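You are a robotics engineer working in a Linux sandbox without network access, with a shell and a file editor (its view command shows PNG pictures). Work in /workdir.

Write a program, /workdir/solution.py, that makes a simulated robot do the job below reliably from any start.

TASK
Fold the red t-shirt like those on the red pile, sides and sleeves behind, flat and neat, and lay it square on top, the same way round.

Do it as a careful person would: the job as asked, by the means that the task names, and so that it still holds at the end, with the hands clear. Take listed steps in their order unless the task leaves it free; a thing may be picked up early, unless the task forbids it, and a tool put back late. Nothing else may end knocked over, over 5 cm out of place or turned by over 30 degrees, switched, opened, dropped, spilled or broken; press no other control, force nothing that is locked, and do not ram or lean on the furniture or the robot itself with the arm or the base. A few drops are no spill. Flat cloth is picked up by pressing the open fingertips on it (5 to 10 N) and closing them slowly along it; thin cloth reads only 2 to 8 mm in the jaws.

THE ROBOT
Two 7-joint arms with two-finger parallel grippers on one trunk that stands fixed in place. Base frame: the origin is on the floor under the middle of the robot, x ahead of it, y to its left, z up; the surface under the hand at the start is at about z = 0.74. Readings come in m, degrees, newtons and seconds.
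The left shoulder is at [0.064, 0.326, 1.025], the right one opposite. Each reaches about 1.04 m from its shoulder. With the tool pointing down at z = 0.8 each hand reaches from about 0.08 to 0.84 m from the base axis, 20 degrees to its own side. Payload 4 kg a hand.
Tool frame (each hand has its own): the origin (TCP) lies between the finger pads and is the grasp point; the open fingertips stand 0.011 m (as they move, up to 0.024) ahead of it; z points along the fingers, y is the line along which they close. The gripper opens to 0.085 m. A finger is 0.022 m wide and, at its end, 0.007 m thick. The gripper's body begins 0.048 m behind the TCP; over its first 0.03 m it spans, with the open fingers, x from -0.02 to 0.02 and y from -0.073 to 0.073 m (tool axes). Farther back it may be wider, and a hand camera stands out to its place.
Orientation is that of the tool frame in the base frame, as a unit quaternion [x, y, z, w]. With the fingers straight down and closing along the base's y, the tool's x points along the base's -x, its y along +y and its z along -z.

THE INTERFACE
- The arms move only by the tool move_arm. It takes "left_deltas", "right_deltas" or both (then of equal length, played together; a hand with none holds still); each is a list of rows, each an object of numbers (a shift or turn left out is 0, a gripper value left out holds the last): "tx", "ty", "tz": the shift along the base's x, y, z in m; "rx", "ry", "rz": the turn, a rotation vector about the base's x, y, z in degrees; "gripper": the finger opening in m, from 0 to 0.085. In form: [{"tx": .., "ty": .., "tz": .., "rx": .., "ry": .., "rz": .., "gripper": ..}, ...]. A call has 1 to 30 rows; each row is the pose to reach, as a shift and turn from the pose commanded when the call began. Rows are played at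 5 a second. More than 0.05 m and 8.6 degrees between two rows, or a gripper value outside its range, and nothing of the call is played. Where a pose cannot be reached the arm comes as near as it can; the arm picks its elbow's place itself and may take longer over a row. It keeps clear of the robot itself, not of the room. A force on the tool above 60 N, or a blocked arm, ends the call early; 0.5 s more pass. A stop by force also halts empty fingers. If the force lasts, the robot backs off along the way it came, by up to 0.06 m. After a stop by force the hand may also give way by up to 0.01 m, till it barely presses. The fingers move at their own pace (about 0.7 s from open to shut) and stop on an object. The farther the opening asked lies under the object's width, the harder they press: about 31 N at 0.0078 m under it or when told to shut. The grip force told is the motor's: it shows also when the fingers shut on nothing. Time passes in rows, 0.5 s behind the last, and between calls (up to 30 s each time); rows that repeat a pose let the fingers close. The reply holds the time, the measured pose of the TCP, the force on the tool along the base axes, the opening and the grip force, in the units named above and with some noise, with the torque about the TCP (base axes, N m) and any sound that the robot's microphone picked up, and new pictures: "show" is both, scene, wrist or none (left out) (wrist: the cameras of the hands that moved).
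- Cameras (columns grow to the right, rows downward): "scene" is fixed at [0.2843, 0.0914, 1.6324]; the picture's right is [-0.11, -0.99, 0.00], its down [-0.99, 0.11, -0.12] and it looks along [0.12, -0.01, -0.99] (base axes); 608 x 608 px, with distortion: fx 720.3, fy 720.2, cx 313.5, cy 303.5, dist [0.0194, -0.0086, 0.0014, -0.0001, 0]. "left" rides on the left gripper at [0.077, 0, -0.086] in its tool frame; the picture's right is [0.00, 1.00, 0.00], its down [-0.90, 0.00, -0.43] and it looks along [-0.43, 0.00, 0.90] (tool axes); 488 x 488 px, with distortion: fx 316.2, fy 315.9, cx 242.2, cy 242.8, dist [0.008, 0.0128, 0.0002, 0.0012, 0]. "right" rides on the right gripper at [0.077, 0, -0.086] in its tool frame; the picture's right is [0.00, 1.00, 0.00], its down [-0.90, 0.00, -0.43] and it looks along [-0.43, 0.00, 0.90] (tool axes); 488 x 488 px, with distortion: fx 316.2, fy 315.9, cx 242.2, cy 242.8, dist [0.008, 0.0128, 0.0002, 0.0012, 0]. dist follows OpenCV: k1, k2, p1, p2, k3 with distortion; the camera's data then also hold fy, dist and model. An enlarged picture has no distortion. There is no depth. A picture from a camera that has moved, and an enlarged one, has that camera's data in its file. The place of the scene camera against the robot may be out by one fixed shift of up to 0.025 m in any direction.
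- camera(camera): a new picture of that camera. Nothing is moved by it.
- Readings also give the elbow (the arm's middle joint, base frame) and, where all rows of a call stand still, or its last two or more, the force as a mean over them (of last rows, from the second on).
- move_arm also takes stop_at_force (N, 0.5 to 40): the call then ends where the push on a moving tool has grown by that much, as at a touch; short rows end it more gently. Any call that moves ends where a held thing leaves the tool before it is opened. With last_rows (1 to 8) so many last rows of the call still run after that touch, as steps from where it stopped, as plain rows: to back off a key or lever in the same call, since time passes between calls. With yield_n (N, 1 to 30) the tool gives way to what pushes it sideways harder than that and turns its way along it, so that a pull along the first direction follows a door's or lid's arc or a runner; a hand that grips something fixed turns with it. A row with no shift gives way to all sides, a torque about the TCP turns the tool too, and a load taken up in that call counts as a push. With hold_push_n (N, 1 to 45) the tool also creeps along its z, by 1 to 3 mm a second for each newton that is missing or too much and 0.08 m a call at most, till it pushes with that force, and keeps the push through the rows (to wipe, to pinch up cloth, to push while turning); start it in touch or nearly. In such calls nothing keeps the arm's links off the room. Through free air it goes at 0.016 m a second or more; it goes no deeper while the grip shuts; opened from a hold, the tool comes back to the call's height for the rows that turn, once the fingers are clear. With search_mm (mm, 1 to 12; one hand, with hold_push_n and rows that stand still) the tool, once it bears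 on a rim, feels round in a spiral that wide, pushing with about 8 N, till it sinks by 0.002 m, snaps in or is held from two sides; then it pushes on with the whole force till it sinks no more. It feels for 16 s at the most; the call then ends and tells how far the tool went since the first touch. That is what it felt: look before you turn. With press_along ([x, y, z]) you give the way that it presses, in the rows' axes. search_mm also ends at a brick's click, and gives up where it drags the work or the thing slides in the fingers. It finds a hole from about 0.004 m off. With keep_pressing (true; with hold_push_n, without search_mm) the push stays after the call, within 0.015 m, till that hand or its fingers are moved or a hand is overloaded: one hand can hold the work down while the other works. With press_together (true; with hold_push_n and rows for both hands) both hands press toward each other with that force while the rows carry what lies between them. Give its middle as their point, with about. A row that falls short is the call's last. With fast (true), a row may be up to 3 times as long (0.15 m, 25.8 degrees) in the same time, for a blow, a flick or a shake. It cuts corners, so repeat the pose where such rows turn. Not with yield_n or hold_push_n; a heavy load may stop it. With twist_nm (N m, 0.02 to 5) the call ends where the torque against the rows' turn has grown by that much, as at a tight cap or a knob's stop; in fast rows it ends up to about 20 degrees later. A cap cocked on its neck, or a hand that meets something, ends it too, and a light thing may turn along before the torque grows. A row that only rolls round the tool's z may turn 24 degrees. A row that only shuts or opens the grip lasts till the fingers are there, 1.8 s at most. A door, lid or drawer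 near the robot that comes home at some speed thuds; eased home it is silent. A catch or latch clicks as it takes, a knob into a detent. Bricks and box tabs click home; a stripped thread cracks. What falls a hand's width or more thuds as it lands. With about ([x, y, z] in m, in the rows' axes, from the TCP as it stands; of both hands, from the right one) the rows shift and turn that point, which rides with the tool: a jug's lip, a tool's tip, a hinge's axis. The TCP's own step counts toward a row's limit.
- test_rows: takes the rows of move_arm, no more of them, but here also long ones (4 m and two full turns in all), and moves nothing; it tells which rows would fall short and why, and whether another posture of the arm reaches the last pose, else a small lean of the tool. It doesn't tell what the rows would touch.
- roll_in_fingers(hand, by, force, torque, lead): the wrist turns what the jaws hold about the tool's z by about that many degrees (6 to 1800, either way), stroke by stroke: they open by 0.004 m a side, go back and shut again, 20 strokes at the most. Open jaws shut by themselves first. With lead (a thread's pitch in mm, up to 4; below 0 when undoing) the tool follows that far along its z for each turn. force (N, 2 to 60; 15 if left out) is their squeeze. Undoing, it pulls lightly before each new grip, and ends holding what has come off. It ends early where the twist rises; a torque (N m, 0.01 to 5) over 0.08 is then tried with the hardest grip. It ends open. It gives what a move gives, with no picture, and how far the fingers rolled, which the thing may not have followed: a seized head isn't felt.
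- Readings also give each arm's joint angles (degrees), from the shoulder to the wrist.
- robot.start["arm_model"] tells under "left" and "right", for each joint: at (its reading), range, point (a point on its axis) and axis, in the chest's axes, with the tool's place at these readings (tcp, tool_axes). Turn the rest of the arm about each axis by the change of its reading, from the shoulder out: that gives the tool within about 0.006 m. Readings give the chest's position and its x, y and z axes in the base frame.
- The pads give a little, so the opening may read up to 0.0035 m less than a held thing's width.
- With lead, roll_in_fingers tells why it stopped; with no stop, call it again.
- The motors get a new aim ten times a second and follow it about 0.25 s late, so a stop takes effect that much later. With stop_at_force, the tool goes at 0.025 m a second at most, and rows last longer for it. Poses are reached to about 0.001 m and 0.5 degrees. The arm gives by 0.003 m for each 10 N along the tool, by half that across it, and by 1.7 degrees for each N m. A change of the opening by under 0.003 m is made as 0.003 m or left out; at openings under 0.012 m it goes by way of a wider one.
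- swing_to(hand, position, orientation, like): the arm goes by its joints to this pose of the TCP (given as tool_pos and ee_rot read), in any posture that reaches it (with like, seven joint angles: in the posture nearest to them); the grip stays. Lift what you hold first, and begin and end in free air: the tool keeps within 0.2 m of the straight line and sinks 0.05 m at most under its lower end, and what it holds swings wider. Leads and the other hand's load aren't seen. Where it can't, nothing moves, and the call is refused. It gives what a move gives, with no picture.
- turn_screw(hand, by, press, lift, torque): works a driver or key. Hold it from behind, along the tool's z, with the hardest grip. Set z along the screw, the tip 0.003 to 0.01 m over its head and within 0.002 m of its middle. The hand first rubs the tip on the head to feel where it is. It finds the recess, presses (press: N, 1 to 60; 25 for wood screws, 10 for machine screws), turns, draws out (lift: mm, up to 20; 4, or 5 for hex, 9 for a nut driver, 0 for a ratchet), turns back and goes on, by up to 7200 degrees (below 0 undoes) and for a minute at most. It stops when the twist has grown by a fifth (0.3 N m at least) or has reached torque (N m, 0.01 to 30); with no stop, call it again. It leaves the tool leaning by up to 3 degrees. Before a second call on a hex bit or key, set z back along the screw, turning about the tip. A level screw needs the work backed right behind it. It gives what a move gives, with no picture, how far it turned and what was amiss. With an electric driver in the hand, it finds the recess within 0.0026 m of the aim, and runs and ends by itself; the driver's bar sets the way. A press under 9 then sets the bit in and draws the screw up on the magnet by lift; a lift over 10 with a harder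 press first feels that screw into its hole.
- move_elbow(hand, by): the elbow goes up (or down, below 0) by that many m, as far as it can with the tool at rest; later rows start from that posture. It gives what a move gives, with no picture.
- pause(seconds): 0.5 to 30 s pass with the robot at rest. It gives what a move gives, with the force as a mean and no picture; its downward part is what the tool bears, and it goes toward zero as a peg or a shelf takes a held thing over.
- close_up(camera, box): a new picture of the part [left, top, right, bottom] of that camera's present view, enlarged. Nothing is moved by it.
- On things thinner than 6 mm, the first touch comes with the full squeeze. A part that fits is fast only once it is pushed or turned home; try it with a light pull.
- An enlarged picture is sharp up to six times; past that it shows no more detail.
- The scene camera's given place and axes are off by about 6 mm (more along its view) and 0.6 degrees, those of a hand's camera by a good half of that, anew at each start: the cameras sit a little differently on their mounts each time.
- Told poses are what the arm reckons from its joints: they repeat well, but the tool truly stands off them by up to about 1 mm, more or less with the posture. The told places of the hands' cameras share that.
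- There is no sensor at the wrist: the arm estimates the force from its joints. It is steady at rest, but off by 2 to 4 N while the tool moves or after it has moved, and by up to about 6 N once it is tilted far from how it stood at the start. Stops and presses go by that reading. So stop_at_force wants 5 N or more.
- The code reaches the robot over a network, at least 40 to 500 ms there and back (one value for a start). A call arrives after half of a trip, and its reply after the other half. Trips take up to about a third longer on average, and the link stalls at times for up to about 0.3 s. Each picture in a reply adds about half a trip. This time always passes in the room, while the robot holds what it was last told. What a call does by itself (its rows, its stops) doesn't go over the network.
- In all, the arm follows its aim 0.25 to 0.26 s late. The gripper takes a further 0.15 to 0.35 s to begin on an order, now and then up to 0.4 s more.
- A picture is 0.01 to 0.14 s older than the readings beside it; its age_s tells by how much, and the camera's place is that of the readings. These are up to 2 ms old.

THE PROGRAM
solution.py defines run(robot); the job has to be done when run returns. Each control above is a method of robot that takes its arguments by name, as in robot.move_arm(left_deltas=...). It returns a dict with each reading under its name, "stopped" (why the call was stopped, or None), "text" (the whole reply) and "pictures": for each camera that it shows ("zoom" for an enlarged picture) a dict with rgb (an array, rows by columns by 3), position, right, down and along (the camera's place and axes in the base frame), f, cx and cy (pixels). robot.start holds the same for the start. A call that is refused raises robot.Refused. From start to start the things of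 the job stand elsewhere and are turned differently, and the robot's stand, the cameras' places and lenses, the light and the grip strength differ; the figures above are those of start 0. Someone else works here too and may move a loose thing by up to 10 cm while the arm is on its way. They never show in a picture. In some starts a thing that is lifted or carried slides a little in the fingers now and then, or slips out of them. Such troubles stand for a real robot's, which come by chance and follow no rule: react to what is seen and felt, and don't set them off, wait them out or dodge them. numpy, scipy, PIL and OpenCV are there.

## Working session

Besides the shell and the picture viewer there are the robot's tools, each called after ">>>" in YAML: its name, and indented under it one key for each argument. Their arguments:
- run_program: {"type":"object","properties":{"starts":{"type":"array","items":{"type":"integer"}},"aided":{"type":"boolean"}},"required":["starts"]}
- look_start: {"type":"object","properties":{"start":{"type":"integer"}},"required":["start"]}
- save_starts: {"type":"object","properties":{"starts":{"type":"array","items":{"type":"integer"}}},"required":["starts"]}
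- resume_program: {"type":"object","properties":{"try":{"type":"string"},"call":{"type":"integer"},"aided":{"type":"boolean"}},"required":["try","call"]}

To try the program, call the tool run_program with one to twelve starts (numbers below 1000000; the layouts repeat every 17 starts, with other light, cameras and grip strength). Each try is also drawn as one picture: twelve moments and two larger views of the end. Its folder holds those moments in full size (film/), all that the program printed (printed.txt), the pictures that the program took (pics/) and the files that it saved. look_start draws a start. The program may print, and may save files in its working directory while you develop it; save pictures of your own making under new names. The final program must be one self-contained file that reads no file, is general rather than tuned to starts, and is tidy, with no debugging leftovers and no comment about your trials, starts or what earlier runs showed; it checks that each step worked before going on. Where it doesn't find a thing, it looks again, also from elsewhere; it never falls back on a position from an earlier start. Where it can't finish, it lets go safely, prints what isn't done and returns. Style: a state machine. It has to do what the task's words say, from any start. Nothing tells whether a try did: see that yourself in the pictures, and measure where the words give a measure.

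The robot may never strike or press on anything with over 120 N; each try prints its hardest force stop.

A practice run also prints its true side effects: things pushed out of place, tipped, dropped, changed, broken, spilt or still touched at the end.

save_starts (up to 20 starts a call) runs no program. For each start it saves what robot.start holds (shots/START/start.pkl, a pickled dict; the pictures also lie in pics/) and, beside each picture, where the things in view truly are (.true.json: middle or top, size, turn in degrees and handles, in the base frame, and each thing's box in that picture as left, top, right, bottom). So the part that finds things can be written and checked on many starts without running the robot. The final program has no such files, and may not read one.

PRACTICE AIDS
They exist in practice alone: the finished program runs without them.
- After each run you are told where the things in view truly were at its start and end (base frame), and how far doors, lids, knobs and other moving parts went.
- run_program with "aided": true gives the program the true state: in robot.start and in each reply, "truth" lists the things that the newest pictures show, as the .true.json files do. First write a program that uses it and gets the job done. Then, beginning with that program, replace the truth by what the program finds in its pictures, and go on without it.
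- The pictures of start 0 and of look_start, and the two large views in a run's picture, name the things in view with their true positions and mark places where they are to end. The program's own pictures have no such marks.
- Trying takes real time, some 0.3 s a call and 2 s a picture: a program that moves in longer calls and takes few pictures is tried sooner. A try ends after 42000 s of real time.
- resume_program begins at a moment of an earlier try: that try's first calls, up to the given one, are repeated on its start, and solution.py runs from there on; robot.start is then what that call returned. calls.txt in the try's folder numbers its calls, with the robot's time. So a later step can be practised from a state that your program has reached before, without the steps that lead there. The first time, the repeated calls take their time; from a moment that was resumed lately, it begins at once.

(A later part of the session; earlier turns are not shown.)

```bash
cd /workdir; cat src/a_head.py src/b_arms.py
```

```text
"""Unfolds a crumpled t-shirt, folds it like those on the pile and lays it on top."""
import cv2
import numpy as np
from scipy import ndimage, optimize
from scipy.spatial.transform import Rotation

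HANDS = ("left", "right")
OPEN = 0.085
FINGERS_DOWN = Rotation.from_quat([0, 1, 0, 0])


class Setback(Exception):
    """A step did not work; the state machine looks again and goes on from what it sees."""


class Missed(Setback):
    """A pinch got no cloth; nothing was lifted, so the step can be tried again."""


class Stuck(Setback):
    """An arm did not get where it was sent."""


class GiveUp(Exception):
    """The job cannot be finished."""


def norm(v):
    return np.linalg.norm(v, axis=-1)


def unit(v):
    v = np.asarray(v, float)
    return v / max(norm(v), 1e-9)


def heading(v):
    return float(np.degrees(np.arctan2(v[1], v[0])))


def toward(degrees):
    return np.array([np.cos(np.radians(degrees)), np.sin(np.radians(degrees))])


def left_of(v):
    return np.array([-v[1], v[0]])


def wrap(degrees, period=360.0):
    return (degrees + period / 2) % period - period / 2


def at(xy, z):
    return np.array([xy[0], xy[1], z], float)


def other(hand):
    return HANDS[hand == "left"]


# ---------------------------------------------------------------- moving

def finger_reach(opening):
    """How far the fingertips stand ahead of the TCP: they swing forward as they close."""
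    return np.sqrt(0.0578 ** 2 - (opening / 2 - 0.0054) ** 2) - 0.0333


def cant(opening):
    """The tilt in degrees at which one fingertip stands on the table and the other on folded cloth."""
    return min(np.degrees(0.0045 / (opening + 0.007)), 10.0)


class Pose:
    """A place for the TCP. `yaw` turns the hand about its fingers (at 180 they close along y,
    with the camera on the far side); `lean` tilts the fingers away from the shoulder and
    `tilt` toward a direction on the table, in degrees."""

    def __init__(self, pos, yaw=None, grip=None, lean=0.0, tilt=(0.0, 0.0)):
        self.pos = np.array(pos, float)
        self.yaw, self.grip, self.lean = yaw, grip, lean
        self.tilt = np.array(tilt, float)

    def but(self, **changes):
        return Pose(**{**vars(self), **changes})

    def raised(self, by):
        return self.but(pos=self.pos + [0, 0, by])

    def blend(self, goal, t):
        def mix(a, b):
            return a + (b - a) * t
        return Pose(mix(self.pos, goal.pos), mix(self.yaw, goal.yaw), goal.grip,
                    mix(self.lean, goal.lean), mix(self.tilt, goal.tilt))


class Arm:
    """What one arm can reach, and how its hand has to lean to get there."""

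    def __init__(self, model, chest):
        points = np.array(model["point"])
        self.shoulder = np.array([*points[0][:2], points[1][2]]) + chest
        self.upper = norm(points[3] - points[1])
        self.fore = norm(points[5] - points[3])
        self.hand = norm(np.array(model["tcp"]) - points[5])

    def radius(self, xy):
        return norm(np.asarray(xy)[..., :2] - self.shoulder[:2])

    def azimuth(self, xy):
        return heading(np.asarray(xy)[:2] - self.shoulder[:2])

    def spare(self, pos):
        """How much farther the stretched arm could reach."""
        return self.upper + self.fore + self.hand - 0.025 - norm(np.asarray(pos) - self.shoulder)

    def strain(self, pos, tilts):
        """How far elbow and wrist would be beyond their easy ranges with each of these tilts."""
        angle = np.radians(norm(tilts))
        fingers = np.column_stack([np.radians(tilts) * np.sinc(angle / np.pi)[:, None], -np.cos(angle)])
        wrist = pos - self.shoulder - self.hand * fingers
        out, span = norm(wrist[:, :2]) + 1e-9, norm(wrist)
        cosine = (span ** 2 + self.fore ** 2 - self.upper ** 2) / (2 * span * self.fore)
        slope = np.arctan2(wrist[:, 2], out) - np.arccos(np.clip(cosine, -1, 1))
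        forearm = np.column_stack([wrist[:, :2] * (np.cos(slope) / out)[:, None], np.sin(slope)])
        bend = np.degrees(np.arccos(np.clip((forearm * fingers).sum(1), -1, 1)))
        return np.maximum.reduce([span - (self.upper + self.fore - 0.018), 0.275 - span, (bend - 106) / 300, 0 * span])

    def easy_tilt(self, pose):
        """The pose's tilt, leant in or out as far as the arm needs."""
        extra = np.arange(-60, 135, 0.25)
        tilts = pose.tilt + (pose.lean + extra)[:, None] * toward(self.azimuth(pose.pos))
        return tilts[np.argmin(self.strain(pose.pos, tilts) + 1e-6 * np.abs(extra))]

    def orientation(self, pose):
        tilt = np.radians(self.easy_tilt(pose))
        return (Rotation.from_rotvec([tilt[1], -tilt[0], 0])
                * Rotation.from_euler("z", pose.yaw, degrees=True) * FINGERS_DOWN)

    def overlook(self, xy, z, level):
        """A pose at height z from which the hand's camera sees this place past the fingers."""
        out = toward(self.azimuth(xy))
        for radius in np.arange(max(self.radius(xy), 0.27), 0.24, -0.02):
            pos = at(self.shoulder[:2] + radius * out, z)
            lean = self.easy_tilt(Pose(pos)) @ out
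            slant = np.degrees(np.arctan2(self.radius(xy) - radius - 0.04, z + 0.1 - level))
            if self.spare(pos) > 0.03 and lean <= slant + 16:
                break
        return Pose(pos, self.yaw_for(xy), OPEN, lean=max(lean, slant + 14))

    def yaw_for(self, xy, wish=None):
        """The yaw nearest to `wish` that the wrist allows there; by default the middle of its range."""
        middle = self.azimuth(xy) + 180
        return middle if wish is None else float(np.clip(wish, middle - 160, middle + 160))


class Arms:
    """Both arms, moved together through lists of poses."""

    def __init__(self, robot):
        self.robot = robot
        self.reading = dict(robot.start)
        chest = np.array(robot.start["chest position"])
        self.arm = {h: Arm(robot.start["arm_model"][h], chest) for h in HANDS}
        self.pose = {}
        self.sent = {}

    def __getitem__(self, hand):
        return self.arm[hand]

    def pos(self, hand):
        return np.array(self.reading[hand + "_tool_pos"], float)

    def rot(self, hand):
        return Rotation.from_quat(self.reading[hand + "_ee_rot"])

    def width(self, hand):
        return self.reading[hand + "_width"]

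    def force(self, hand):
        return np.array(self.reading[hand + "_contact_force"], float)

    def swing(self, hand, pose):
        """Goes to the pose with the elbow up and the wrist's joints near their middles."""
        turn = self.arm[hand].orientation(pose)
        like = [-self.arm[hand].azimuth(pose.pos), 0, 0, 65, 0, 95, 0]
        self.reading.update(self.robot.swing_to(hand=hand, position=pose.pos.tolist(),
                                                orientation=turn.as_quat().tolist(), like=like))
        self.pose[hand] = pose.but(grip=self.width(hand))
        self.sent[hand] = (pose.pos, turn)

    def _leg(self, starts, goals, step, turn):
        """Rows from one pose to the next, for all hands in step."""
        fine = np.linspace(0, 1, 25)
        need = np.zeros(len(fine) - 1)
        for hand, goal in goals.items():
            poses = [starts[hand].blend(goal, t) for t in fine]
            turns = Rotation.concatenate([self.arm[hand].orientation(p) for p in poses])
            angles = np.degrees((turns[1:] * turns[:-1].inv()).magnitude())
            shift = norm(goal.pos - starts[hand].pos) / len(need)
            need = np.maximum(need, np.maximum(angles / turn, shift / step))
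        total = np.concatenate([[0], np.cumsum(need + 1e-9)])
        count = max(1, int(np.ceil(total[-1] - 1e-3)))
        times = np.interp(np.linspace(0, total[-1], count + 1)[1:], total, fine)
        return [{h: starts[h].blend(goals[h], t) for h in goals} for t in times]

    def rows(self, ways, step, turn):
        now = {h: self.pose[h] for h in ways}
        rows = []
        for k in range(max(map(len, ways.values()))):
            goals = {}
            for hand, way in ways.items():
                goal = way[min(k, len(way) - 1)]
                goals[hand] = goal.but(yaw=now[hand].yaw if goal.yaw is None else goal.yaw,
                                       grip=now[hand].grip if goal.grip is None else goal.grip)
            rows += self._leg(now, goals, step[min(k, len(step) - 1)], turn)
            now = goals
        return rows

    def move(self, ways, step=0.048, turn=14, rest=0, **options):
        """Moves the hands through their poses, `step` m a row (one value, or one for each leg).
        Returns the reason if the call was stopped on the way, else None."""
        ways = {h: w if isinstance(w, list) else [w] for h, w in ways.items()}
        rows = self.rows(ways, np.atleast_1d(step), 6.5 if "stop_at_force" in options else turn)
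        rows += [rows[-1]] * rest
        show = options.pop("show", "none")
        for first in range(0, len(rows), 30):
            part = rows[first:first + 30]
            stop = self._play(part, show=show if first + 30 >= len(rows) else "none", **options)
            if stop:
                return stop
        return None

    def _play(self, rows, **options):
        deltas, fast = {}, False
        for hand in rows[0]:
            base_pos, base_turn = last_pos, last_turn = self.sent[hand]
            deltas[hand + "_deltas"] = []
            for pose in (row[hand] for row in rows):
                turn = self.arm[hand].orientation(pose)
                fast |= bool(norm(pose.pos - last_pos) > 0.0495
                             or np.degrees((turn * last_turn.inv()).magnitude()) > 8.4)
                last_pos, last_turn = pose.pos, turn
                values = [*(pose.pos - base_pos), *(turn * base_turn.inv()).as_rotvec(degrees=True),
                          np.clip(pose.grip, 0, OPEN)]
                deltas[hand + "_deltas"].append(
                    dict(zip(("tx", "ty", "tz", "rx", "ry", "rz", "gripper"), map(float, values))))
        if fast:
            options["fast"] = True
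        reply = self.robot.move_arm(**deltas, **options)
        self.reading.update(reply)
        stop = reply["stopped"]
        if not stop and any(norm(self.pos(hand) - pose.pos) > 0.035 for hand, pose in rows[-1].items()):
            stop = "a hand fell short"
        for hand, pose in rows[-1].items():
            if stop:
                turn = self.rot(hand).inv()
                pose = min([row[hand] for row in reversed(rows)] + [self.pose[hand]],
                           key=lambda p: norm(p.pos - self.pos(hand))
                           + 0.1 * (self.arm[hand].orientation(p) * turn).magnitude())
                pose = pose.but(pos=self.pos(hand))
            self.pose[hand] = pose
            loaded = norm(self.force(hand)) > 6 and not stop
            self.sent[hand] = ((pose.pos, self.arm[hand].orientation(pose)) if loaded
                               else (self.pos(hand), self.rot(hand)))
        return stop

    def pictures(self, hands):
        """The hand cameras' pictures of the last call, each with its gripper's opening."""
        shown = self.reading["pictures"]
        return [dict(shown[hand], opening=self.width(hand)) for hand in hands]

    def holds(self, hand):
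        return 0.0008 < self.width(hand) < 0.03 and self.pose[hand].grip == 0
```

```bash
cd /workdir; cat src/c_see.py
```

```text
# ---------------------------------------------------------------- seeing

def redness(rgb):
    rgb = cv2.GaussianBlur(rgb.astype(np.float32), (0, 0), 0.7)
    return (rgb[..., 0] - rgb[..., 1]) / (rgb[..., 0] + rgb[..., 1] + 12)


def project(picture, points):
    """Pixels of points in the base frame; far outside for those behind the camera."""
    offset = np.asarray(points) - np.asarray(picture["position"])
    depth = offset @ np.asarray(picture["along"])
    x = offset @ np.asarray(picture["right"]) / np.maximum(depth, 1e-3)
    y = offset @ np.asarray(picture["down"]) / np.maximum(depth, 1e-3)
    k = picture.get("dist")
    if k is not None:
        r2 = np.minimum(x * x + y * y, 2.0)
        scale = 1 + k[0] * r2 + k[1] * r2 * r2
        x, y = (x * scale + 2 * k[2] * x * y + k[3] * (r2 + 2 * x * x),
                y * scale + 2 * k[3] * x * y + k[2] * (r2 + 2 * y * y))
    pixels = np.stack([picture["f"] * x + picture["cx"],
                       picture.get("fy", picture["f"]) * y + picture["cy"]], -1)
    return np.where((depth > 0.02)[..., None], np.clip(pixels, -1e4, 1e4), -1e4)


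def past_fingers(picture):
    """A weight for each pixel of a hand camera: none where the gripper is in the way."""
    rows, cols = picture["rgb"].shape[:2]
    x = np.abs(np.arange(cols) - picture["cx"])[None, :] / picture["f"]
    y = (np.arange(rows) - picture["cy"])[:, None] / picture["f"]
    gap = 0.29 - 4.0 * (OPEN - picture.get("opening", OPEN))
    free = (y < 0.115) | ((x < gap) & (y < 0.52)) | (x > 0.52 + 1.1 * (y - 0.115))
    free[[0, -1], :] = False
    free[:, [0, -1]] = False
    return np.minimum(cv2.distanceTransform(free.astype(np.uint8), cv2.DIST_L2, 3) / 30, 1)


def disc(radius):
    size = 2 * max(int(round(radius)), 1) + 1
    return cv2.getStructuringElement(cv2.MORPH_ELLIPSE, (size, size))


class TopView:
    """Pictures of the hand cameras, laid together on a level plane at height z."""

    def __init__(self, pictures, z, low=(0.0, -1.3), high=(1.3, 1.3), cell=0.003):
        self.low, self.cell = np.array(low, float), cell
        self.xy = np.stack(np.meshgrid(*(np.arange(a, b, cell) for a, b in zip(low, high)),
                                       indexing="ij"), -1)
        points = np.dstack([self.xy, np.full(self.xy.shape[:2], z)])
        self.layers = []
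        for picture in pictures:
            pixels = project(picture, points).astype(np.float32)
            planes = np.dstack([redness(picture["rgb"]), picture["rgb"].mean(2),
                                past_fingers(picture)]).astype(np.float32)
            red, grey, weight = cv2.split(cv2.remap(planes, pixels, None, cv2.INTER_LINEAR))
            ray = points - np.asarray(picture["position"])
            weight = weight * (ray[..., 2] ** 2 / norm(ray) ** 3) ** 2
            self.layers.append((red, grey, weight))
        total = sum(weight for _, _, weight in self.layers)
        self.seen = total > 0
        self.red = sum(red * weight for red, _, weight in self.layers) / (total + 1e-12)
        self.grey = sum(grey * weight for _, grey, weight in self.layers) / (total + 1e-12)

    def sample(self, plane, points, order=1):
        index = (np.asarray(points, float) - self.low) / self.cell
        return ndimage.map_coordinates(np.asarray(plane, np.float32), np.moveaxis(index, -1, 0).reshape(2, -1),
                                       order=order).reshape(index.shape[:-1])

    def grow(self, mask, by):
        change = cv2.dilate if by > 0 else cv2.erode
        return change(mask.astype(np.uint8), disc(abs(by) / self.cell)) > 0

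    def blobs(self, table=None, without=None, least=0.004):
        """The red things in view, largest first."""
        level = 0.28
        if table is not None:
            margin = table.margin(self.xy)
            level = np.where(margin > 0.012, 0.19, np.where(margin > -0.08, 0.29, 9))
        red = self.red > level
        if without is not None:
            red &= ~without
        speck = 0.004 if table is None else self.cell
        red = self.grow(self.grow(red, -speck), speck)
        labels, count = ndimage.label(red)
        sizes = ndimage.sum(red, labels, range(1, count + 1)) * self.cell ** 2
        return [Blob(self, labels == k + 1) for k in np.argsort(-sizes) if sizes[k] > least]


class Blob:
    """One red thing in a top view, with the pale print on it."""

    def __init__(self, view, red):
        self.view = view
        self.mask = ndimage.binary_fill_holes(view.grow(view.grow(red, 0.006), -0.006) | red)
        self.points = view.xy[self.mask]
        self.area = len(self.points) * view.cell ** 2
        self.centre = self.points.mean(0)
        contours, _ = cv2.findContours(self.mask.astype(np.uint8), cv2.RETR_EXTERNAL, cv2.CHAIN_APPROX_NONE)
        self.outline = view.low + max(contours, key=len)[:, 0, ::-1] * view.cell
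        inside = self.mask.astype(np.uint8)
        signed = cv2.distanceTransform(inside, cv2.DIST_L2, 5) - cv2.distanceTransform(1 - inside, cv2.DIST_L2, 5)
        self.signed = (signed - 0.5 * np.sign(signed)) * view.cell
        self.whole = bool(view.seen[view.grow(self.mask, 0.01)].all())
        pale = (view.grow(self.mask, -0.008) & (view.red < 0.6 * np.median(view.red[red]))
                & (view.grey > 1.3 * np.median(view.grey[red])))
        self.print_points = view.xy[pale]
        self.print_area = len(self.print_points) * view.cell ** 2

    def mark(self, near):
        """The middle of the print that lies nearest, and the heading of its lines; None if there is none."""
        points = self.print_points
        for radius in (0.12, 0.09, 0.085):
            points = self.print_points[norm(self.print_points - near) < radius]
            if len(points) * self.view.cell ** 2 < 0.002:
                return None
            near = points.mean(0)
        return near, heading(np.linalg.eigh(np.cov(points.T))[1][:, 1])

    def tip(self, way):
        """The corner that reaches farthest along `way`, the way from it into the cloth, and
        whether the view ends there."""
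        tip = self.outline[np.argmax(self.outline @ way)]
        inward = unit(self.points[norm(self.points - tip) < 0.04].mean(0) - tip)
        cut = self.view.sample(self.view.seen, tip + 0.008 * np.array([way, -inward])).min() < 0.5
        return tip, inward, bool(cut)

    def sharpest(self, penalty):
        """The corner that stands out most, but for a `penalty` on the places of the outline."""
        size = 2 * int(0.03 / self.view.cell) + 1
        kernel = disc(size // 2).astype(np.float32)
        fill = self.view.sample(cv2.filter2D(self.mask.astype(np.float32), -1, kernel / kernel.sum()), self.outline)
        return self.outline[np.argmin(fill - 1.5 * norm(self.outline - self.centre) + penalty)]

    def grip_for(self, tip, opening):
        """Where to pinch this corner, and the way into the cloth, so that the fingers get no other cloth."""
        place = self.points[norm(self.points - tip) < 0.019].mean(0)
        inward = heading(self.points[norm(self.points - tip) < 0.03].mean(0) - tip)

        def foreign(angle):
            way = toward(angle)
            fingers = [place + 0.012 * way + side * (opening / 2 + 0.007) * left_of(way) for side in (1, -1)]
            return self.depth(fingers).max() + 1e-4 * abs(angle - inward)
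        return place, toward(min(inward + np.arange(-30, 31, 5), key=foreign))

    def depth(self, points):
        """The distance of the points from the outline, positive inside."""
        index = np.clip((np.asarray(points) - self.view.low) / self.view.cell, 0, np.array(self.mask.shape) - 1.001)
        return self.view.sample(self.signed, self.view.low + index * self.view.cell)

    def edge(self, start, way):
        """Where a ray from inside leaves the cloth."""
        points = start + np.arange(0, 0.8, 0.001)[:, None] * way
        inside = self.depth(points) > 0
        if not inside.any():
            raise Setback("the cloth is not where it was laid")
        first = inside.argmax()
        return points[first + np.append(inside[first:], False).argmin() - 1]


class Frame:
    """Axes on the table: `along` runs to the right and `back` away from the robot."""

    def __init__(self, corner, back):
        self.corner, self.back, self.along = corner, back, -left_of(back)

    def point(self, along, back):
        return self.corner + np.multiply.outer(along, self.along) + np.multiply.outer(back, self.back)

    def local(self, xy):
        offset = np.asarray(xy)[..., :2] - self.corner
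        return offset @ self.along, offset @ self.back


class Table(Frame):
    """The table top, from its near left corner."""

    def __init__(self, corner, back, depth):
        super().__init__(corner, back)
        self.depth = depth

    def margin(self, xy):
        along, back = self.local(xy)
        return np.minimum(along, np.minimum(back, self.depth - back))


def find_table(view, inside):
    """The table under the point `inside`, and whether its left end was seen."""
    edge = []
    for red, grey, weight in view.layers:
        seen = view.grow(weight > 0, -0.01) & ~view.grow(view.grow(red > 0.3, -0.006), 0.03)
        top = view.grow(view.grow((red < 0.11) & (grey > 95), -0.012), 0.012)
        edge.append(view.xy[seen & top & ~view.grow(top, -view.cell)])
    edge = np.concatenate(edge)
    best = (0, None, None)
    for angle in np.arange(-65, 65, 0.25):
        back = toward(angle)
        counts, bins = np.histogram(edge @ back, np.arange(0.1, max(inside @ back - 0.05, 0.15), 0.004))
        counts = np.convolve(counts, [1, 2, 1], "same")
        if counts.max() > best[0]:
            best = (counts.max(), back, bins[counts.argmax()] + 0.002)
    if best[0] * view.cell < 0.5:
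        return None, False
    _, back, near = best
    along = -left_of(back)

    def first_edge(start, way, across):
        """How far from `start` the first straight step in brightness lies, and whether there is one."""
        steps = np.arange(0, 1.4, view.cell)
        points = start + steps[:, None, None] * way + across[None, :, None] * left_of(way)
        strength = np.zeros(len(steps) - 4)
        seen_to = 0.0
        for red, grey, weight in view.layers:
            valid = view.sample(view.grow(weight > 0, -0.01) & ~view.grow(red > 0.3, 0.02), points) > 0.9
            value = np.log(view.sample(grey, points) + 10)
            change = np.where(valid[4:] & valid[:-4], value[4:] - value[:-4], np.nan)
            enough = np.isfinite(change).sum(1) > 0.4 * len(across)
            if enough.any():
                low, high = np.nanpercentile(change[enough], [25, 75], axis=1)
                strength[enough] = np.maximum(strength[enough], np.maximum(low, -high))
                seen_to = max(seen_to, steps[2:-2][enough].max())
        found = np.flatnonzero(strength > 0.05)
        if not len(found):
            return seen_to, False
        return steps[2 + found[0] + strength[found[0]:found[0] + 5].argmax()], True

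    foot = inside + (near - inside @ back) * back
    across = np.arange(-0.22, 0.22, 0.01)
    depth = 0.5 + first_edge(foot + 0.5 * back - 0.15 * along, back, across)[0]
    to_left, left_seen = first_edge(foot + 0.33 * back, -along, across)
    return Table(foot - to_left * along, back, depth), left_seen


class Packet:
    """A folded shirt seen from above: its middle, the way to its collar and its size."""

    def __init__(self, centre, up, width, length):
        self.centre, self.up, self.width, self.length = np.array(centre), np.array(up), width, length
        self.side = left_of(self.up)

    def point(self, up, side):
        return self.centre + up * self.up + side * self.side

    def local(self, xy):
        offset = np.asarray(xy)[..., :2] - self.centre
        return offset @ self.up, offset @ self.side

    def corners(self):
        return np.array([self.point(u * self.length / 2, s * self.width / 2)
                         for u, s in ((1, 1), (1, -1), (-1, -1), (-1, 1))])

    def distance(self, xy):
        """From its edge, negative inside."""
        up, side = self.local(xy)
        up, side = np.abs(up) - self.length / 2, np.abs(side) - self.width / 2
        return np.hypot(np.maximum(up, 0), np.maximum(side, 0)) + np.minimum(np.maximum(up, side), 0)

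    def moved(self, by, turn=0.0):
        return Packet(self.centre + by, toward(heading(self.up) + turn), self.width, self.length)

    def drawn(self, place, to):
        """How it comes to lie when this place of it is drawn straight to a point."""
        packet = self
        for steps in range(12, 0, -1):
            lever = packet.point(*place) - packet.centre
            step = (to - packet.point(*place)) / steps
            spin = left_of(lever) @ step / (0.125 ** 2 + lever @ lever)
            packet = packet.moved(step - spin * left_of(lever), np.degrees(spin))
        return packet

    def offset(self, goal):
        return norm(self.corners() - goal.corners()).max()


def fit_packet(blob, up=None):
    """The rectangle along the blob's sides and fold that ends at the collar's points. Unless
    `up` says roughly where the collar is, it is at the end whose edge is the more jagged."""
    centre, size, angle = cv2.minAreaRect(blob.outline.astype(np.float32))
    if (size[0] < size[1]) if up is None else abs(toward(angle) @ up) < 0.7:
        size, angle = size[::-1], angle + 90
    packet = Packet(centre, toward(angle), size[1], size[0])
    along, across = packet.local(blob.outline)
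    roughness = []
    for end in (1, -1):
        rim = (end * along > packet.length / 2 - 0.045) & (np.abs(across) < 0.4 * packet.width)
        curve = np.polyfit(across[rim], along[rim], 2) if rim.sum() > 10 else [0]
        roughness.append(np.std(along[rim] - np.polyval(curve, across[rim])) if rim.any() else 0)
    if roughness[1] > roughness[0] if up is None else packet.up @ up < 0:
        angle, along = angle + 180, -along
    body = blob.outline[along < packet.length / 2 - 0.06]

    def build(p):
        top = np.array(centre) + size[0] * toward(angle) / 2
        way = toward(p[0])
        return Packet(top + p[1] * left_of(way) - p[3] / 2 * way, way, p[2], p[3])

    packet = build(optimize.least_squares(lambda p: build(p).distance(body), [angle, 0, size[1], size[0]],
                                          loss="soft_l1", f_scale=0.003, x_scale=[100, 1, 1, 1]).x)
    along, across = packet.local(blob.outline)
    points = [along[(np.abs(sign * across - 0.07) < 0.05)].max(initial=0) for sign in (1, -1)]
    extra = np.mean(points) - packet.length / 2
    packet = Packet(packet.point(extra / 2, 0), packet.up, packet.width, packet.length + extra)
    packet.misfit = float(np.mean(np.abs(packet.distance(body))))
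    return packet


def along_line(*corners):
    return np.concatenate([np.linspace(a, b, max(round(norm(np.subtract(b, a)) / 0.014), 1), endpoint=False)
                           for a, b in zip(corners, corners[1:])])


class Pattern:
    """One half of the flat shirt, laid somewhere on the table. Its places are given from the
    middle of the hem, out to the side and up to the collar."""

    HEM, ARMPIT, CUFF, SLEEVE = (0.252, 0.0), (0.25, 0.423), (0.293, 0.408), (0.368, 0.527)
    SHOULDER, NECK, PRINT = (0.206, 0.628), (0.075, 0.688), 0.49
    COLLAR = along_line((-0.097, 0.672), (-0.075, 0.688), (-0.04, 0.674), (0.0, 0.67), (0.04, 0.674), NECK, (0.097, 0.672))
    TOP = np.concatenate([COLLAR, COLLAR, along_line((0.097, 0.672), SHOULDER, (0.28, 0.582))])
    ARM = along_line((0.28, 0.582), SLEEVE, CUFF, ARMPIT, (0.25, 0.3))
    FOOT = along_line((-0.06, 0.0), HEM, (0.25, 0.38))
    BODY = np.array([(out, up) for out in (0.02, 0.1, 0.18) for up in np.arange(0.3, 0.62, 0.06)])

    def __init__(self, origin, angle, mirror):
        self.origin, self.angle, self.mirror = np.array(origin), angle, mirror
        self.up = toward(angle)
        self.out = mirror * left_of(self.up)

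    def point(self, place):
        return self.origin + np.asarray(place) @ np.array([self.out, self.up])

    def misfit(self, blob, rim, shifts=np.zeros(2)):
        """The mean distance of this part of the pattern's edge from the outline."""
        return np.minimum(np.abs(blob.depth(self.point(rim) + shifts[..., None, :])), 0.02).mean(-1)

    def uncovered(self, blob, places, shifts=np.zeros(2)):
        return np.clip(-blob.depth(self.point(places) + shifts[..., None, :]), 0, 0.02).mean(-1)

    def refined(self, blob, rim):
        pivot = rim.mean(0)

        def build(p):
            turned = Pattern((0, 0), self.angle + np.degrees(p[2] / 0.2), self.mirror)
            return Pattern(self.point(pivot) + p[:2] - turned.point(pivot), turned.angle, self.mirror)

        def residual(p):
            return np.append(blob.depth(build(p).point(rim)), 0.1 * p)

        return build(optimize.least_squares(residual, np.zeros(3), loss="cauchy", f_scale=0.005, max_nfev=25,
                                            jac=lambda p: optimize.approx_fprime(p, residual, 0.001)).x)


class Side:
    """One side of the shirt as it lies: `top` is the pattern fitted to collar and shoulder,
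    `foot` the one fitted to the hem's corner (None if that does not lie open)."""

    def __init__(self, blob, top):
        self.top = top
        expected = top.point(Pattern.HEM)
        near = blob.outline[norm(blob.outline - expected) < 0.2]
        self.corner, self.foot = None, None
        self.doubt = (top.misfit(blob, Pattern.TOP) + 0.3 * top.misfit(blob, Pattern.ARM)
                      + top.uncovered(blob, Pattern.BODY))
        if not len(near):
            self.doubt += 0.02
            return
        self.corner = near[np.argmax(near @ (0.5 * top.out - top.up))]
        self.doubt += 0.03 * norm(self.corner - expected)
        offsets = np.array([(out, up) for out in np.arange(-0.04, 0.07, 0.01) for up in np.arange(-0.06, 0.04, 0.01)])
        guesses = []
        for angle in top.angle + np.arange(-40, 41, 4):
            foot = Pattern((0, 0), angle, top.mirror)
            shifts = self.corner - foot.point(Pattern.HEM - offsets)
            misfit = foot.misfit(blob, Pattern.FOOT, shifts) + foot.uncovered(blob, [(0.2, 0.05), (0.1, 0.05)], shifts)
            guesses.append((misfit.min(), Pattern(shifts[misfit.argmin()], angle, top.mirror)))
        foot = min(guesses, key=lambda guess: guess[0])[1].refined(blob, Pattern.FOOT)
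        if foot.misfit(blob, Pattern.FOOT) < 0.0032:
            self.foot = foot


def find_sides(blob):
    """The places where a side of the pattern fits the blob's outline, the surest first."""
    anchors = blob.outline[::max(int(0.006 / blob.view.cell), 1)]
    guesses = []
    for mirror in (1, -1):
        for angle in range(0, 360, 4):
            top = Pattern((0, 0), angle, mirror)
            shifts = anchors - top.point(Pattern.NECK)
            misfit = (top.misfit(blob, Pattern.TOP, shifts) + 0.3 * top.misfit(blob, Pattern.ARM[::2], shifts)
                      + top.uncovered(blob, Pattern.BODY[::2], shifts))
            guesses.append((misfit.min(), Pattern(shifts[misfit.argmin()], angle, mirror)))
    tops = []
    for _, top in sorted(guesses, key=lambda guess: guess[0]):
        if len(tops) < 5 and all(t.mirror != top.mirror or norm(t.point(t.NECK) - top.point(t.NECK)) > 0.04 for t in tops):
            tops.append(top)
    return sorted((Side(blob, top.refined(blob, Pattern.TOP)) for top in tops), key=lambda side: side.doubt)
```

```bash
cd /workdir; cat src/d_cell.py
```

```text
# ---------------------------------------------------------------- skills

class Bench:
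    """The work place as far as it is known, and what the hands can do there."""

    def __init__(self, robot):
        self.arms = Arms(robot)
        self.level = 0.74
        self.table = None
        self.pile = None
        self.spot = None
        self.twist = {}

    def above(self, xy, height):
        return at(xy, self.level + height)

    def room(self, xy):
        """The distance from the table's edges and from the pile."""
        return np.minimum(self.table.margin(xy), self.pile.distance(xy))

    def places(self, step=0.015):
        along, back = np.meshgrid(np.arange(0.0, 1.4, step), np.arange(0.0, self.table.depth, step))
        return self.table.point(along.ravel(), back.ravel())

    def beyond(self, hand, xy, radius):
        """How far the places lie outside the region in which that hand works with ease."""
        arm = self.arms[hand]
        r, offset = arm.radius(xy), xy - arm.shoulder[:2]
        across = offset[..., 1] * (-1 if hand == "left" else 1)
        limits = [r - radius, 0.28 - r, np.minimum(0.27 - xy[..., 0], 0.6 - np.abs(xy[..., 1])),
                  0.24 * across - 0.97 * offset[..., 0], self.table.local(xy)[1] - self.table.depth + 0.1]
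        return np.maximum(limits, 0).sum(0)

    def aside(self, hand):
        """A pose out of the other hand's way."""
        arm = self.arms[hand]
        pos = self.above(arm.shoulder[:2] + ([0.33, 0.0] if hand == "left" else [0.3, -0.32]), 0.45)
        return Pose(pos, arm.yaw_for(pos), OPEN, lean=10)

    def go(self, ways, step=0.09, **options):
        """A move that has to arrive, with everything still in the hands that were to keep it."""
        holding = [hand for hand in HANDS if self.arms.holds(hand)]
        stop = self.arms.move(ways, step, **options)
        for hand in holding:
            if self.arms.pose[hand].grip == 0 and not self.arms.holds(hand):
                raise Setback(f"the cloth slipped out of the {hand} hand")
        if stop and "stop_at_force" not in options:
            raise Stuck(stop)
        return stop

    @staticmethod
    def through(*stations):
        """The ways of the hands through stations, each of which has a pose for every hand."""
        return {hand: [station[hand] for station in stations] for hand in stations[0]}

    def look(self, targets, height=0.52, **others):
        """Pictures of places on the table, one for each hand named."""
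        poses = {hand: self.arms[hand].overlook(xy, self.level + height, self.level) for hand, xy in targets.items()}
        self.go({**poses, **others}, step=0.12, show="wrist")
        return self.arms.pictures(targets)

    def cloth(self, pictures, near, reach=0.5, height=0.003, cell=0.003):
        """The shirt, or its part around `near`, as these pictures show it."""
        view = TopView(pictures, self.level + height, near - reach, near + reach, cell)
        blobs = view.blobs(self.table, self.pile.distance(view.xy) < 0.025, least=0.0006)
        if not blobs:
            raise Setback("no cloth in view")
        return min(blobs, key=lambda blob: norm(blob.points - near).min() - 2 * blob.area)

    def pinch_pose(self, hand, xy, inward, opening, yaw=None):
        """The pose at which both fingertips touch the table around xy. They close across `inward`
        as nearly as the arm's reach allows, with the hand turned about as `yaw` if that is given."""
        arm = self.arms[hand]
        near = arm.yaw_for(xy) if yaw is None else yaw
        wish = near + wrap(heading(inward) - near, 180)
        turns, leans = (grid.ravel() for grid in np.meshgrid(np.arange(-90, 91, 3.0), np.arange(-50, 51, 1.0)))
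        middle = arm.yaw_for(xy)
        yaws = np.clip(wish + turns, middle - 160, middle + 160)
        tilts = leans[:, None] * toward(yaws).T
        strain = arm.strain(self.above(xy, finger_reach(opening)), tilts)
        best = np.argmin(np.abs(yaws - wish) + 1.2 * np.abs(leans) + 1e5 * strain)
        if strain[best] > 0.005:
            raise Setback("the cloth lies out of reach")
        lean = np.radians(abs(leans[best]))
        back = finger_reach(opening) * np.sin(lean) - min(0.057 * lean, 0.008)
        pos = self.above(xy - back * unit(tilts[best]), finger_reach(opening) * np.cos(lean) + 0.011 * np.sin(lean))
        return Pose(pos, yaws[best], opening, tilt=tilts[best])

    def closing(self, hand, opening, sweep):
        """Poses that shut the fingers with their tips at one height. With a `sweep` direction the
        finger ahead stands still on the cloth, while the other follows it along the table."""
        start = self.arms.pose[hand]
        poses = []
        for k, grip in enumerate(np.linspace(opening, 0, self.closing_rows + 1)[1:]):
            pose = start.raised(finger_reach(grip) - finger_reach(opening) - 0.002 + 0.0006 * (k % 2)).but(grip=grip)
            if sweep is not None:
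                pose = pose.but(pos=pose.pos + at((opening - grip) / 2 * sweep, 0), tilt=start.tilt + (cant(grip) - cant(opening)) * sweep)
            poses.append(pose)
        return poses

    def pinch(self, places, opening=0.05, thick=0.002, yaws=None, sweeps=()):
        """Presses the open fingertips on the cloth and shuts them slowly along it. `places` holds
        for each hand the point and the way in which the cloth is to leave the fingers. The hands
        in `sweeps` close across the cloth's edge instead of along it, and so get all its layers."""
        arms = self.arms
        poses = {}
        openings = opening if isinstance(opening, dict) else dict.fromkeys(places, opening)
        self.closing_rows = int(np.ceil(max(openings.values()) / 0.01))
        for hand, (xy, inward) in places.items():
            pose = self.pinch_pose(hand, xy, left_of(inward) if hand in sweeps else inward, openings[hand], (yaws or {}).get(hand))
            poses[hand] = pose.but(tilt=pose.tilt + cant(openings[hand]) * unit(inward)) if hand in sweeps else pose
        self.go({hand: [pose.raised(thick + 0.05), pose.raised(thick + 0.012)] for hand, pose in poses.items()},
                step=[0.09, 0.04])
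        ways = {}
        for hand, pose in poses.items():
            if not self.go({hand: pose.raised(-0.014)}, 0.005, stop_at_force=6):
                raise Setback("the fingers did not meet the table")
            inward = unit(places[hand][1])
            self.twist[hand] = pose.yaw - heading(inward)
            ways[hand] = self.closing(hand, openings[hand], inward if hand in sweeps else None)
        self.go(ways, step=0.04, rest=3)
        stalled = [hand for hand in places if arms.reading[hand + "_grip_force"] < 5]
        if stalled:
            arms.move(self.lift(stalled, 0.003), rest=3)
        if not all(arms.holds(hand) and arms.width(hand) > 0.0014 for hand in places):
            self.release(places)
            raise Missed("the fingers pinched too little")

    def pinch_tip(self, hand, tip, way):
        """Looks closely at a corner of the cloth that points along `way`, and pinches it."""
        for _ in range(3):
            pose = self.pinch_pose(hand, tip, way, OPEN)
            self.go({hand: pose.but(pos=pose.pos - 0.13 * self.arms[hand].orientation(pose).apply([0, 0, 1]))},
                    show="wrist")
            blob = self.cloth(self.arms.pictures([hand]), tip, reach=0.14, height=0.006, cell=0.0015)
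            tip, inward, cut = blob.tip(way)
            if not cut:
                return self.pinch({hand: (tip + 0.022 * inward, inward)}, 0.04, thick=0.004)
        raise Setback("the corner is not where it was seen")

    def release(self, hands, opening=0.035, rise=0.1):
        """Opens the fingers where they are and draws them back off the cloth."""
        ways = {}
        for hand in hands:
            pose = self.arms.pose[hand]
            away = unit([0, 0, 1] - self.arms.rot(hand).apply([0, 0, 1])) * (pose.pos[2] < self.level + 0.3)
            ways[hand] = [pose.but(pos=pose.pos + way * away, grip=opening)
                          for way in (0.001, 0.002, 0.003, 0.005, 0.025, rise)]
        self.go(ways, step=[0.04] * 5 + [0.08])

    def lift(self, hands, height=0.04):
        return {hand: self.arms.pose[hand].raised(height) for hand in hands}

    def carrying(self, hand, xy, height, pull):
        """A pose for a hand that holds cloth, turned so that the cloth leaves it along `pull`."""
        now = self.arms.pose[hand].yaw
        return Pose(self.above(xy, height),
                    self.arms[hand].yaw_for(xy, now + wrap(heading(pull) + self.twist[hand] - now)))

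    def turning_yaw(self, hand, start, stations, across, turn):
        """The yaw for a pinch that closes across `across`, from which the hand can turn with the cloth
        and go to the stations with its camera clear of what is below."""
        arm = self.arms[hand]
        tilt = arm.easy_tilt(Pose(self.above(stations[-1], 0.05)))

        def cost(yaw):
            return (abs(arm.yaw_for(start, yaw) - yaw) + max(tilt @ toward(yaw + turn) - 10, 0)
                    + sum(abs(arm.yaw_for(xy, yaw + turn) - yaw - turn) for xy in stations)
                    + 0.01 * abs(yaw + turn / 2 - arm.yaw_for(start)))
        return min(heading(across) + 180 * np.arange(-1, 4), key=cost)

    def crossing(self, left, right):
        """How far two hands at these places get under each other's arms."""
        depth = 0
        for hand, own, far, sign in (("right", right, left, 1), ("left", left, right, -1)):
            shoulder = self.arms[other(hand)].shoulder[:2]
            arm, offset = far - shoulder, own - shoulder
            aside = sign * (arm[..., 1] * offset[..., 0] - arm[..., 0] * offset[..., 1]) / norm(arm)
            depth = depth + np.maximum(0.15 - aside, 0) * (norm(offset) < norm(arm) + 0.1)
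        return depth

    def pushing(self, xy, pile, lean):
        """The pose that holds the right hand's open fingertips just over the table at xy, side by
        side along the pile; it leans to the right by `lean`, or by what its reach needs."""
        leans, cants = (grid.ravel() for grid in np.meshgrid(np.arange(-15, lean + 26.0), np.arange(-20, 21.0)))
        tilts = cants[:, None] * pile.up - leans[:, None] * pile.side
        reach = finger_reach(OPEN)
        best = np.argmin(np.abs(leans - lean) + 3 * np.abs(cants) + 1e5 * self.arms["right"].strain(self.above(xy, reach + 0.008), tilts))
        tilt = np.radians(tilts[best])
        height = 0.004 + reach * np.cos(norm(tilt)) + 0.011 * abs(tilt @ pile.side) + 0.05 * abs(tilt @ pile.up)
        return Pose(self.above(xy - reach * tilt, height), heading(pile.side), OPEN, tilt=tilts[best])

    def slide_pile(self, goal, lean):
        """Pushes the pile by its lowest edge until its middle is at this place."""
        pile = self.pile
        way, distance = unit(goal - pile.centre), norm(goal - pile.centre)
        touch = pile.centre - way * (pile.width / 2 + 0.016) / abs(way @ pile.side)
        poses = [self.pushing(touch + run * way, pile, lean) for run in np.linspace(-0.04, distance, 6)]
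        end = poses[-1].but(pos=poses[-1].pos - at(0.03 * way, 0))
        self.go({"right": [poses[0].raised(0.16), poses[0], *poses[1:], end, end.raised(0.14)], "left": self.aside("left")},
                step=[0.1, 0.045] + [0.025] * 6 + [0.07])
        self.pile = pile.moved(goal - pile.centre)

    def abreast(self, middle, along, span, height):
        """Poses of both hands that hold cloth between them; `along` runs from the left to the right one."""
        return {hand: self.carrying(hand, middle - sign * span / 2 * along, height, sign * along)
                for hand, sign in zip(HANDS, (1, -1))}

    def span(self):
        return norm(self.arms.pose["right"].pos - self.arms.pose["left"].pos)

    def tension(self):
        """How hard the cloth between the hands pulls them together."""
        way = unit(self.arms.pos("right") - self.arms.pos("left"))
        return float((self.arms.force("left") - self.arms.force("right")) @ way / 2)

    def plan_lane(self, way, span, hang, reach):
        """Where to lay cloth that hangs from both hands, moving away from the robot (`way` 1) or
        toward it (-1). Gives a frame at the middle of the held edge and how far the hands can travel."""
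        ends = dict(zip(HANDS, (-span / 2, span / 2)))
        overhang = {"left": 0.03, "right": 0.085}
        origins = self.places()
        plans = []
        for angle in range(-60, 61, 5):
            lanes = Frame(origins, toward(heading(self.table.back) + angle))
            cost = 0.0004 * abs(angle) + 1.5 * np.maximum(0.03 - self.room(lanes.point(0, -way * hang)), 0)
            for hand, end in ends.items():
                for along, into, radius, weight in ((end, 0, reach, 2), (end, 0.29, 0.72, 1), (end, hang - 0.12, 0.9, 2),
                                                    (end, hang, 0.9, 0.5), (0, 0.14, 0.62, 0.3), (end, hang / 2, 0, 0.02)):
                    cost += weight * self.beyond(hand, lanes.point(along, -way * into), radius)
                for extra, into in ((0.02, 0), (overhang[hand], 0.2), (overhang[hand] / 2, 0.4)):
                    cost += 3 * np.maximum(0.025 - self.room(lanes.point(end + np.sign(end) * extra, -way * into)), 0)
            cost += 3 * np.maximum(span / 2 + 0.1 - (self.pile.centre - origins) @ lanes.along, 0)
            plans.append((cost.min(), Frame(origins[cost.argmin()], lanes.back)))
        lane = min(plans, key=lambda plan: plan[0])[1]
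        travels = np.arange(hang, 0.3, -0.01)
        excess = sum(self.beyond(hand, lane.point(end + 0 * travels, -way * travels), 0.92) for hand, end in ends.items())
        return lane, travels[np.argmin(excess)]

    def hang_and_lay(self, way, span, hang, reach=0.85, drop=0.035):
        """Lifts the cloth by the two pinches, spreads it and lays it down so that it trails
        behind the hands."""
        lane, travel = self.plan_lane(way, span, hang, reach)
        self.spot = lane.point(0, -way * 0.22)

        def poses(into, height, span):
            return self.abreast(lane.point(0, -way * into), lane.along, span, height)
        safe = min(span, max(self.span() + 0.01, span - 0.12))
        self.go(self.through(self.lift(HANDS), poses(travel, hang, safe)), step=[0.04, 0.075], rest=2 * (safe == span))
        for _ in range(2):
            if self.span() > span - 0.003 or not self.go(poses(travel, hang, span), 0.01, stop_at_force=6):
                break
            if self.tension() > 3.5:
                break
        span = self.span() - np.clip((self.tension() - 4) / 400, 0, 0.03)
        self.go(self.through(poses(travel - 0.03, hang - 0.03, span), poses(min(travel - 0.04, 0.4), 0.41, span),
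                             poses(0.04, drop + 0.025, span), poses(0, drop, span - 0.02)), step=self.pace)
        self.release(HANDS)
```

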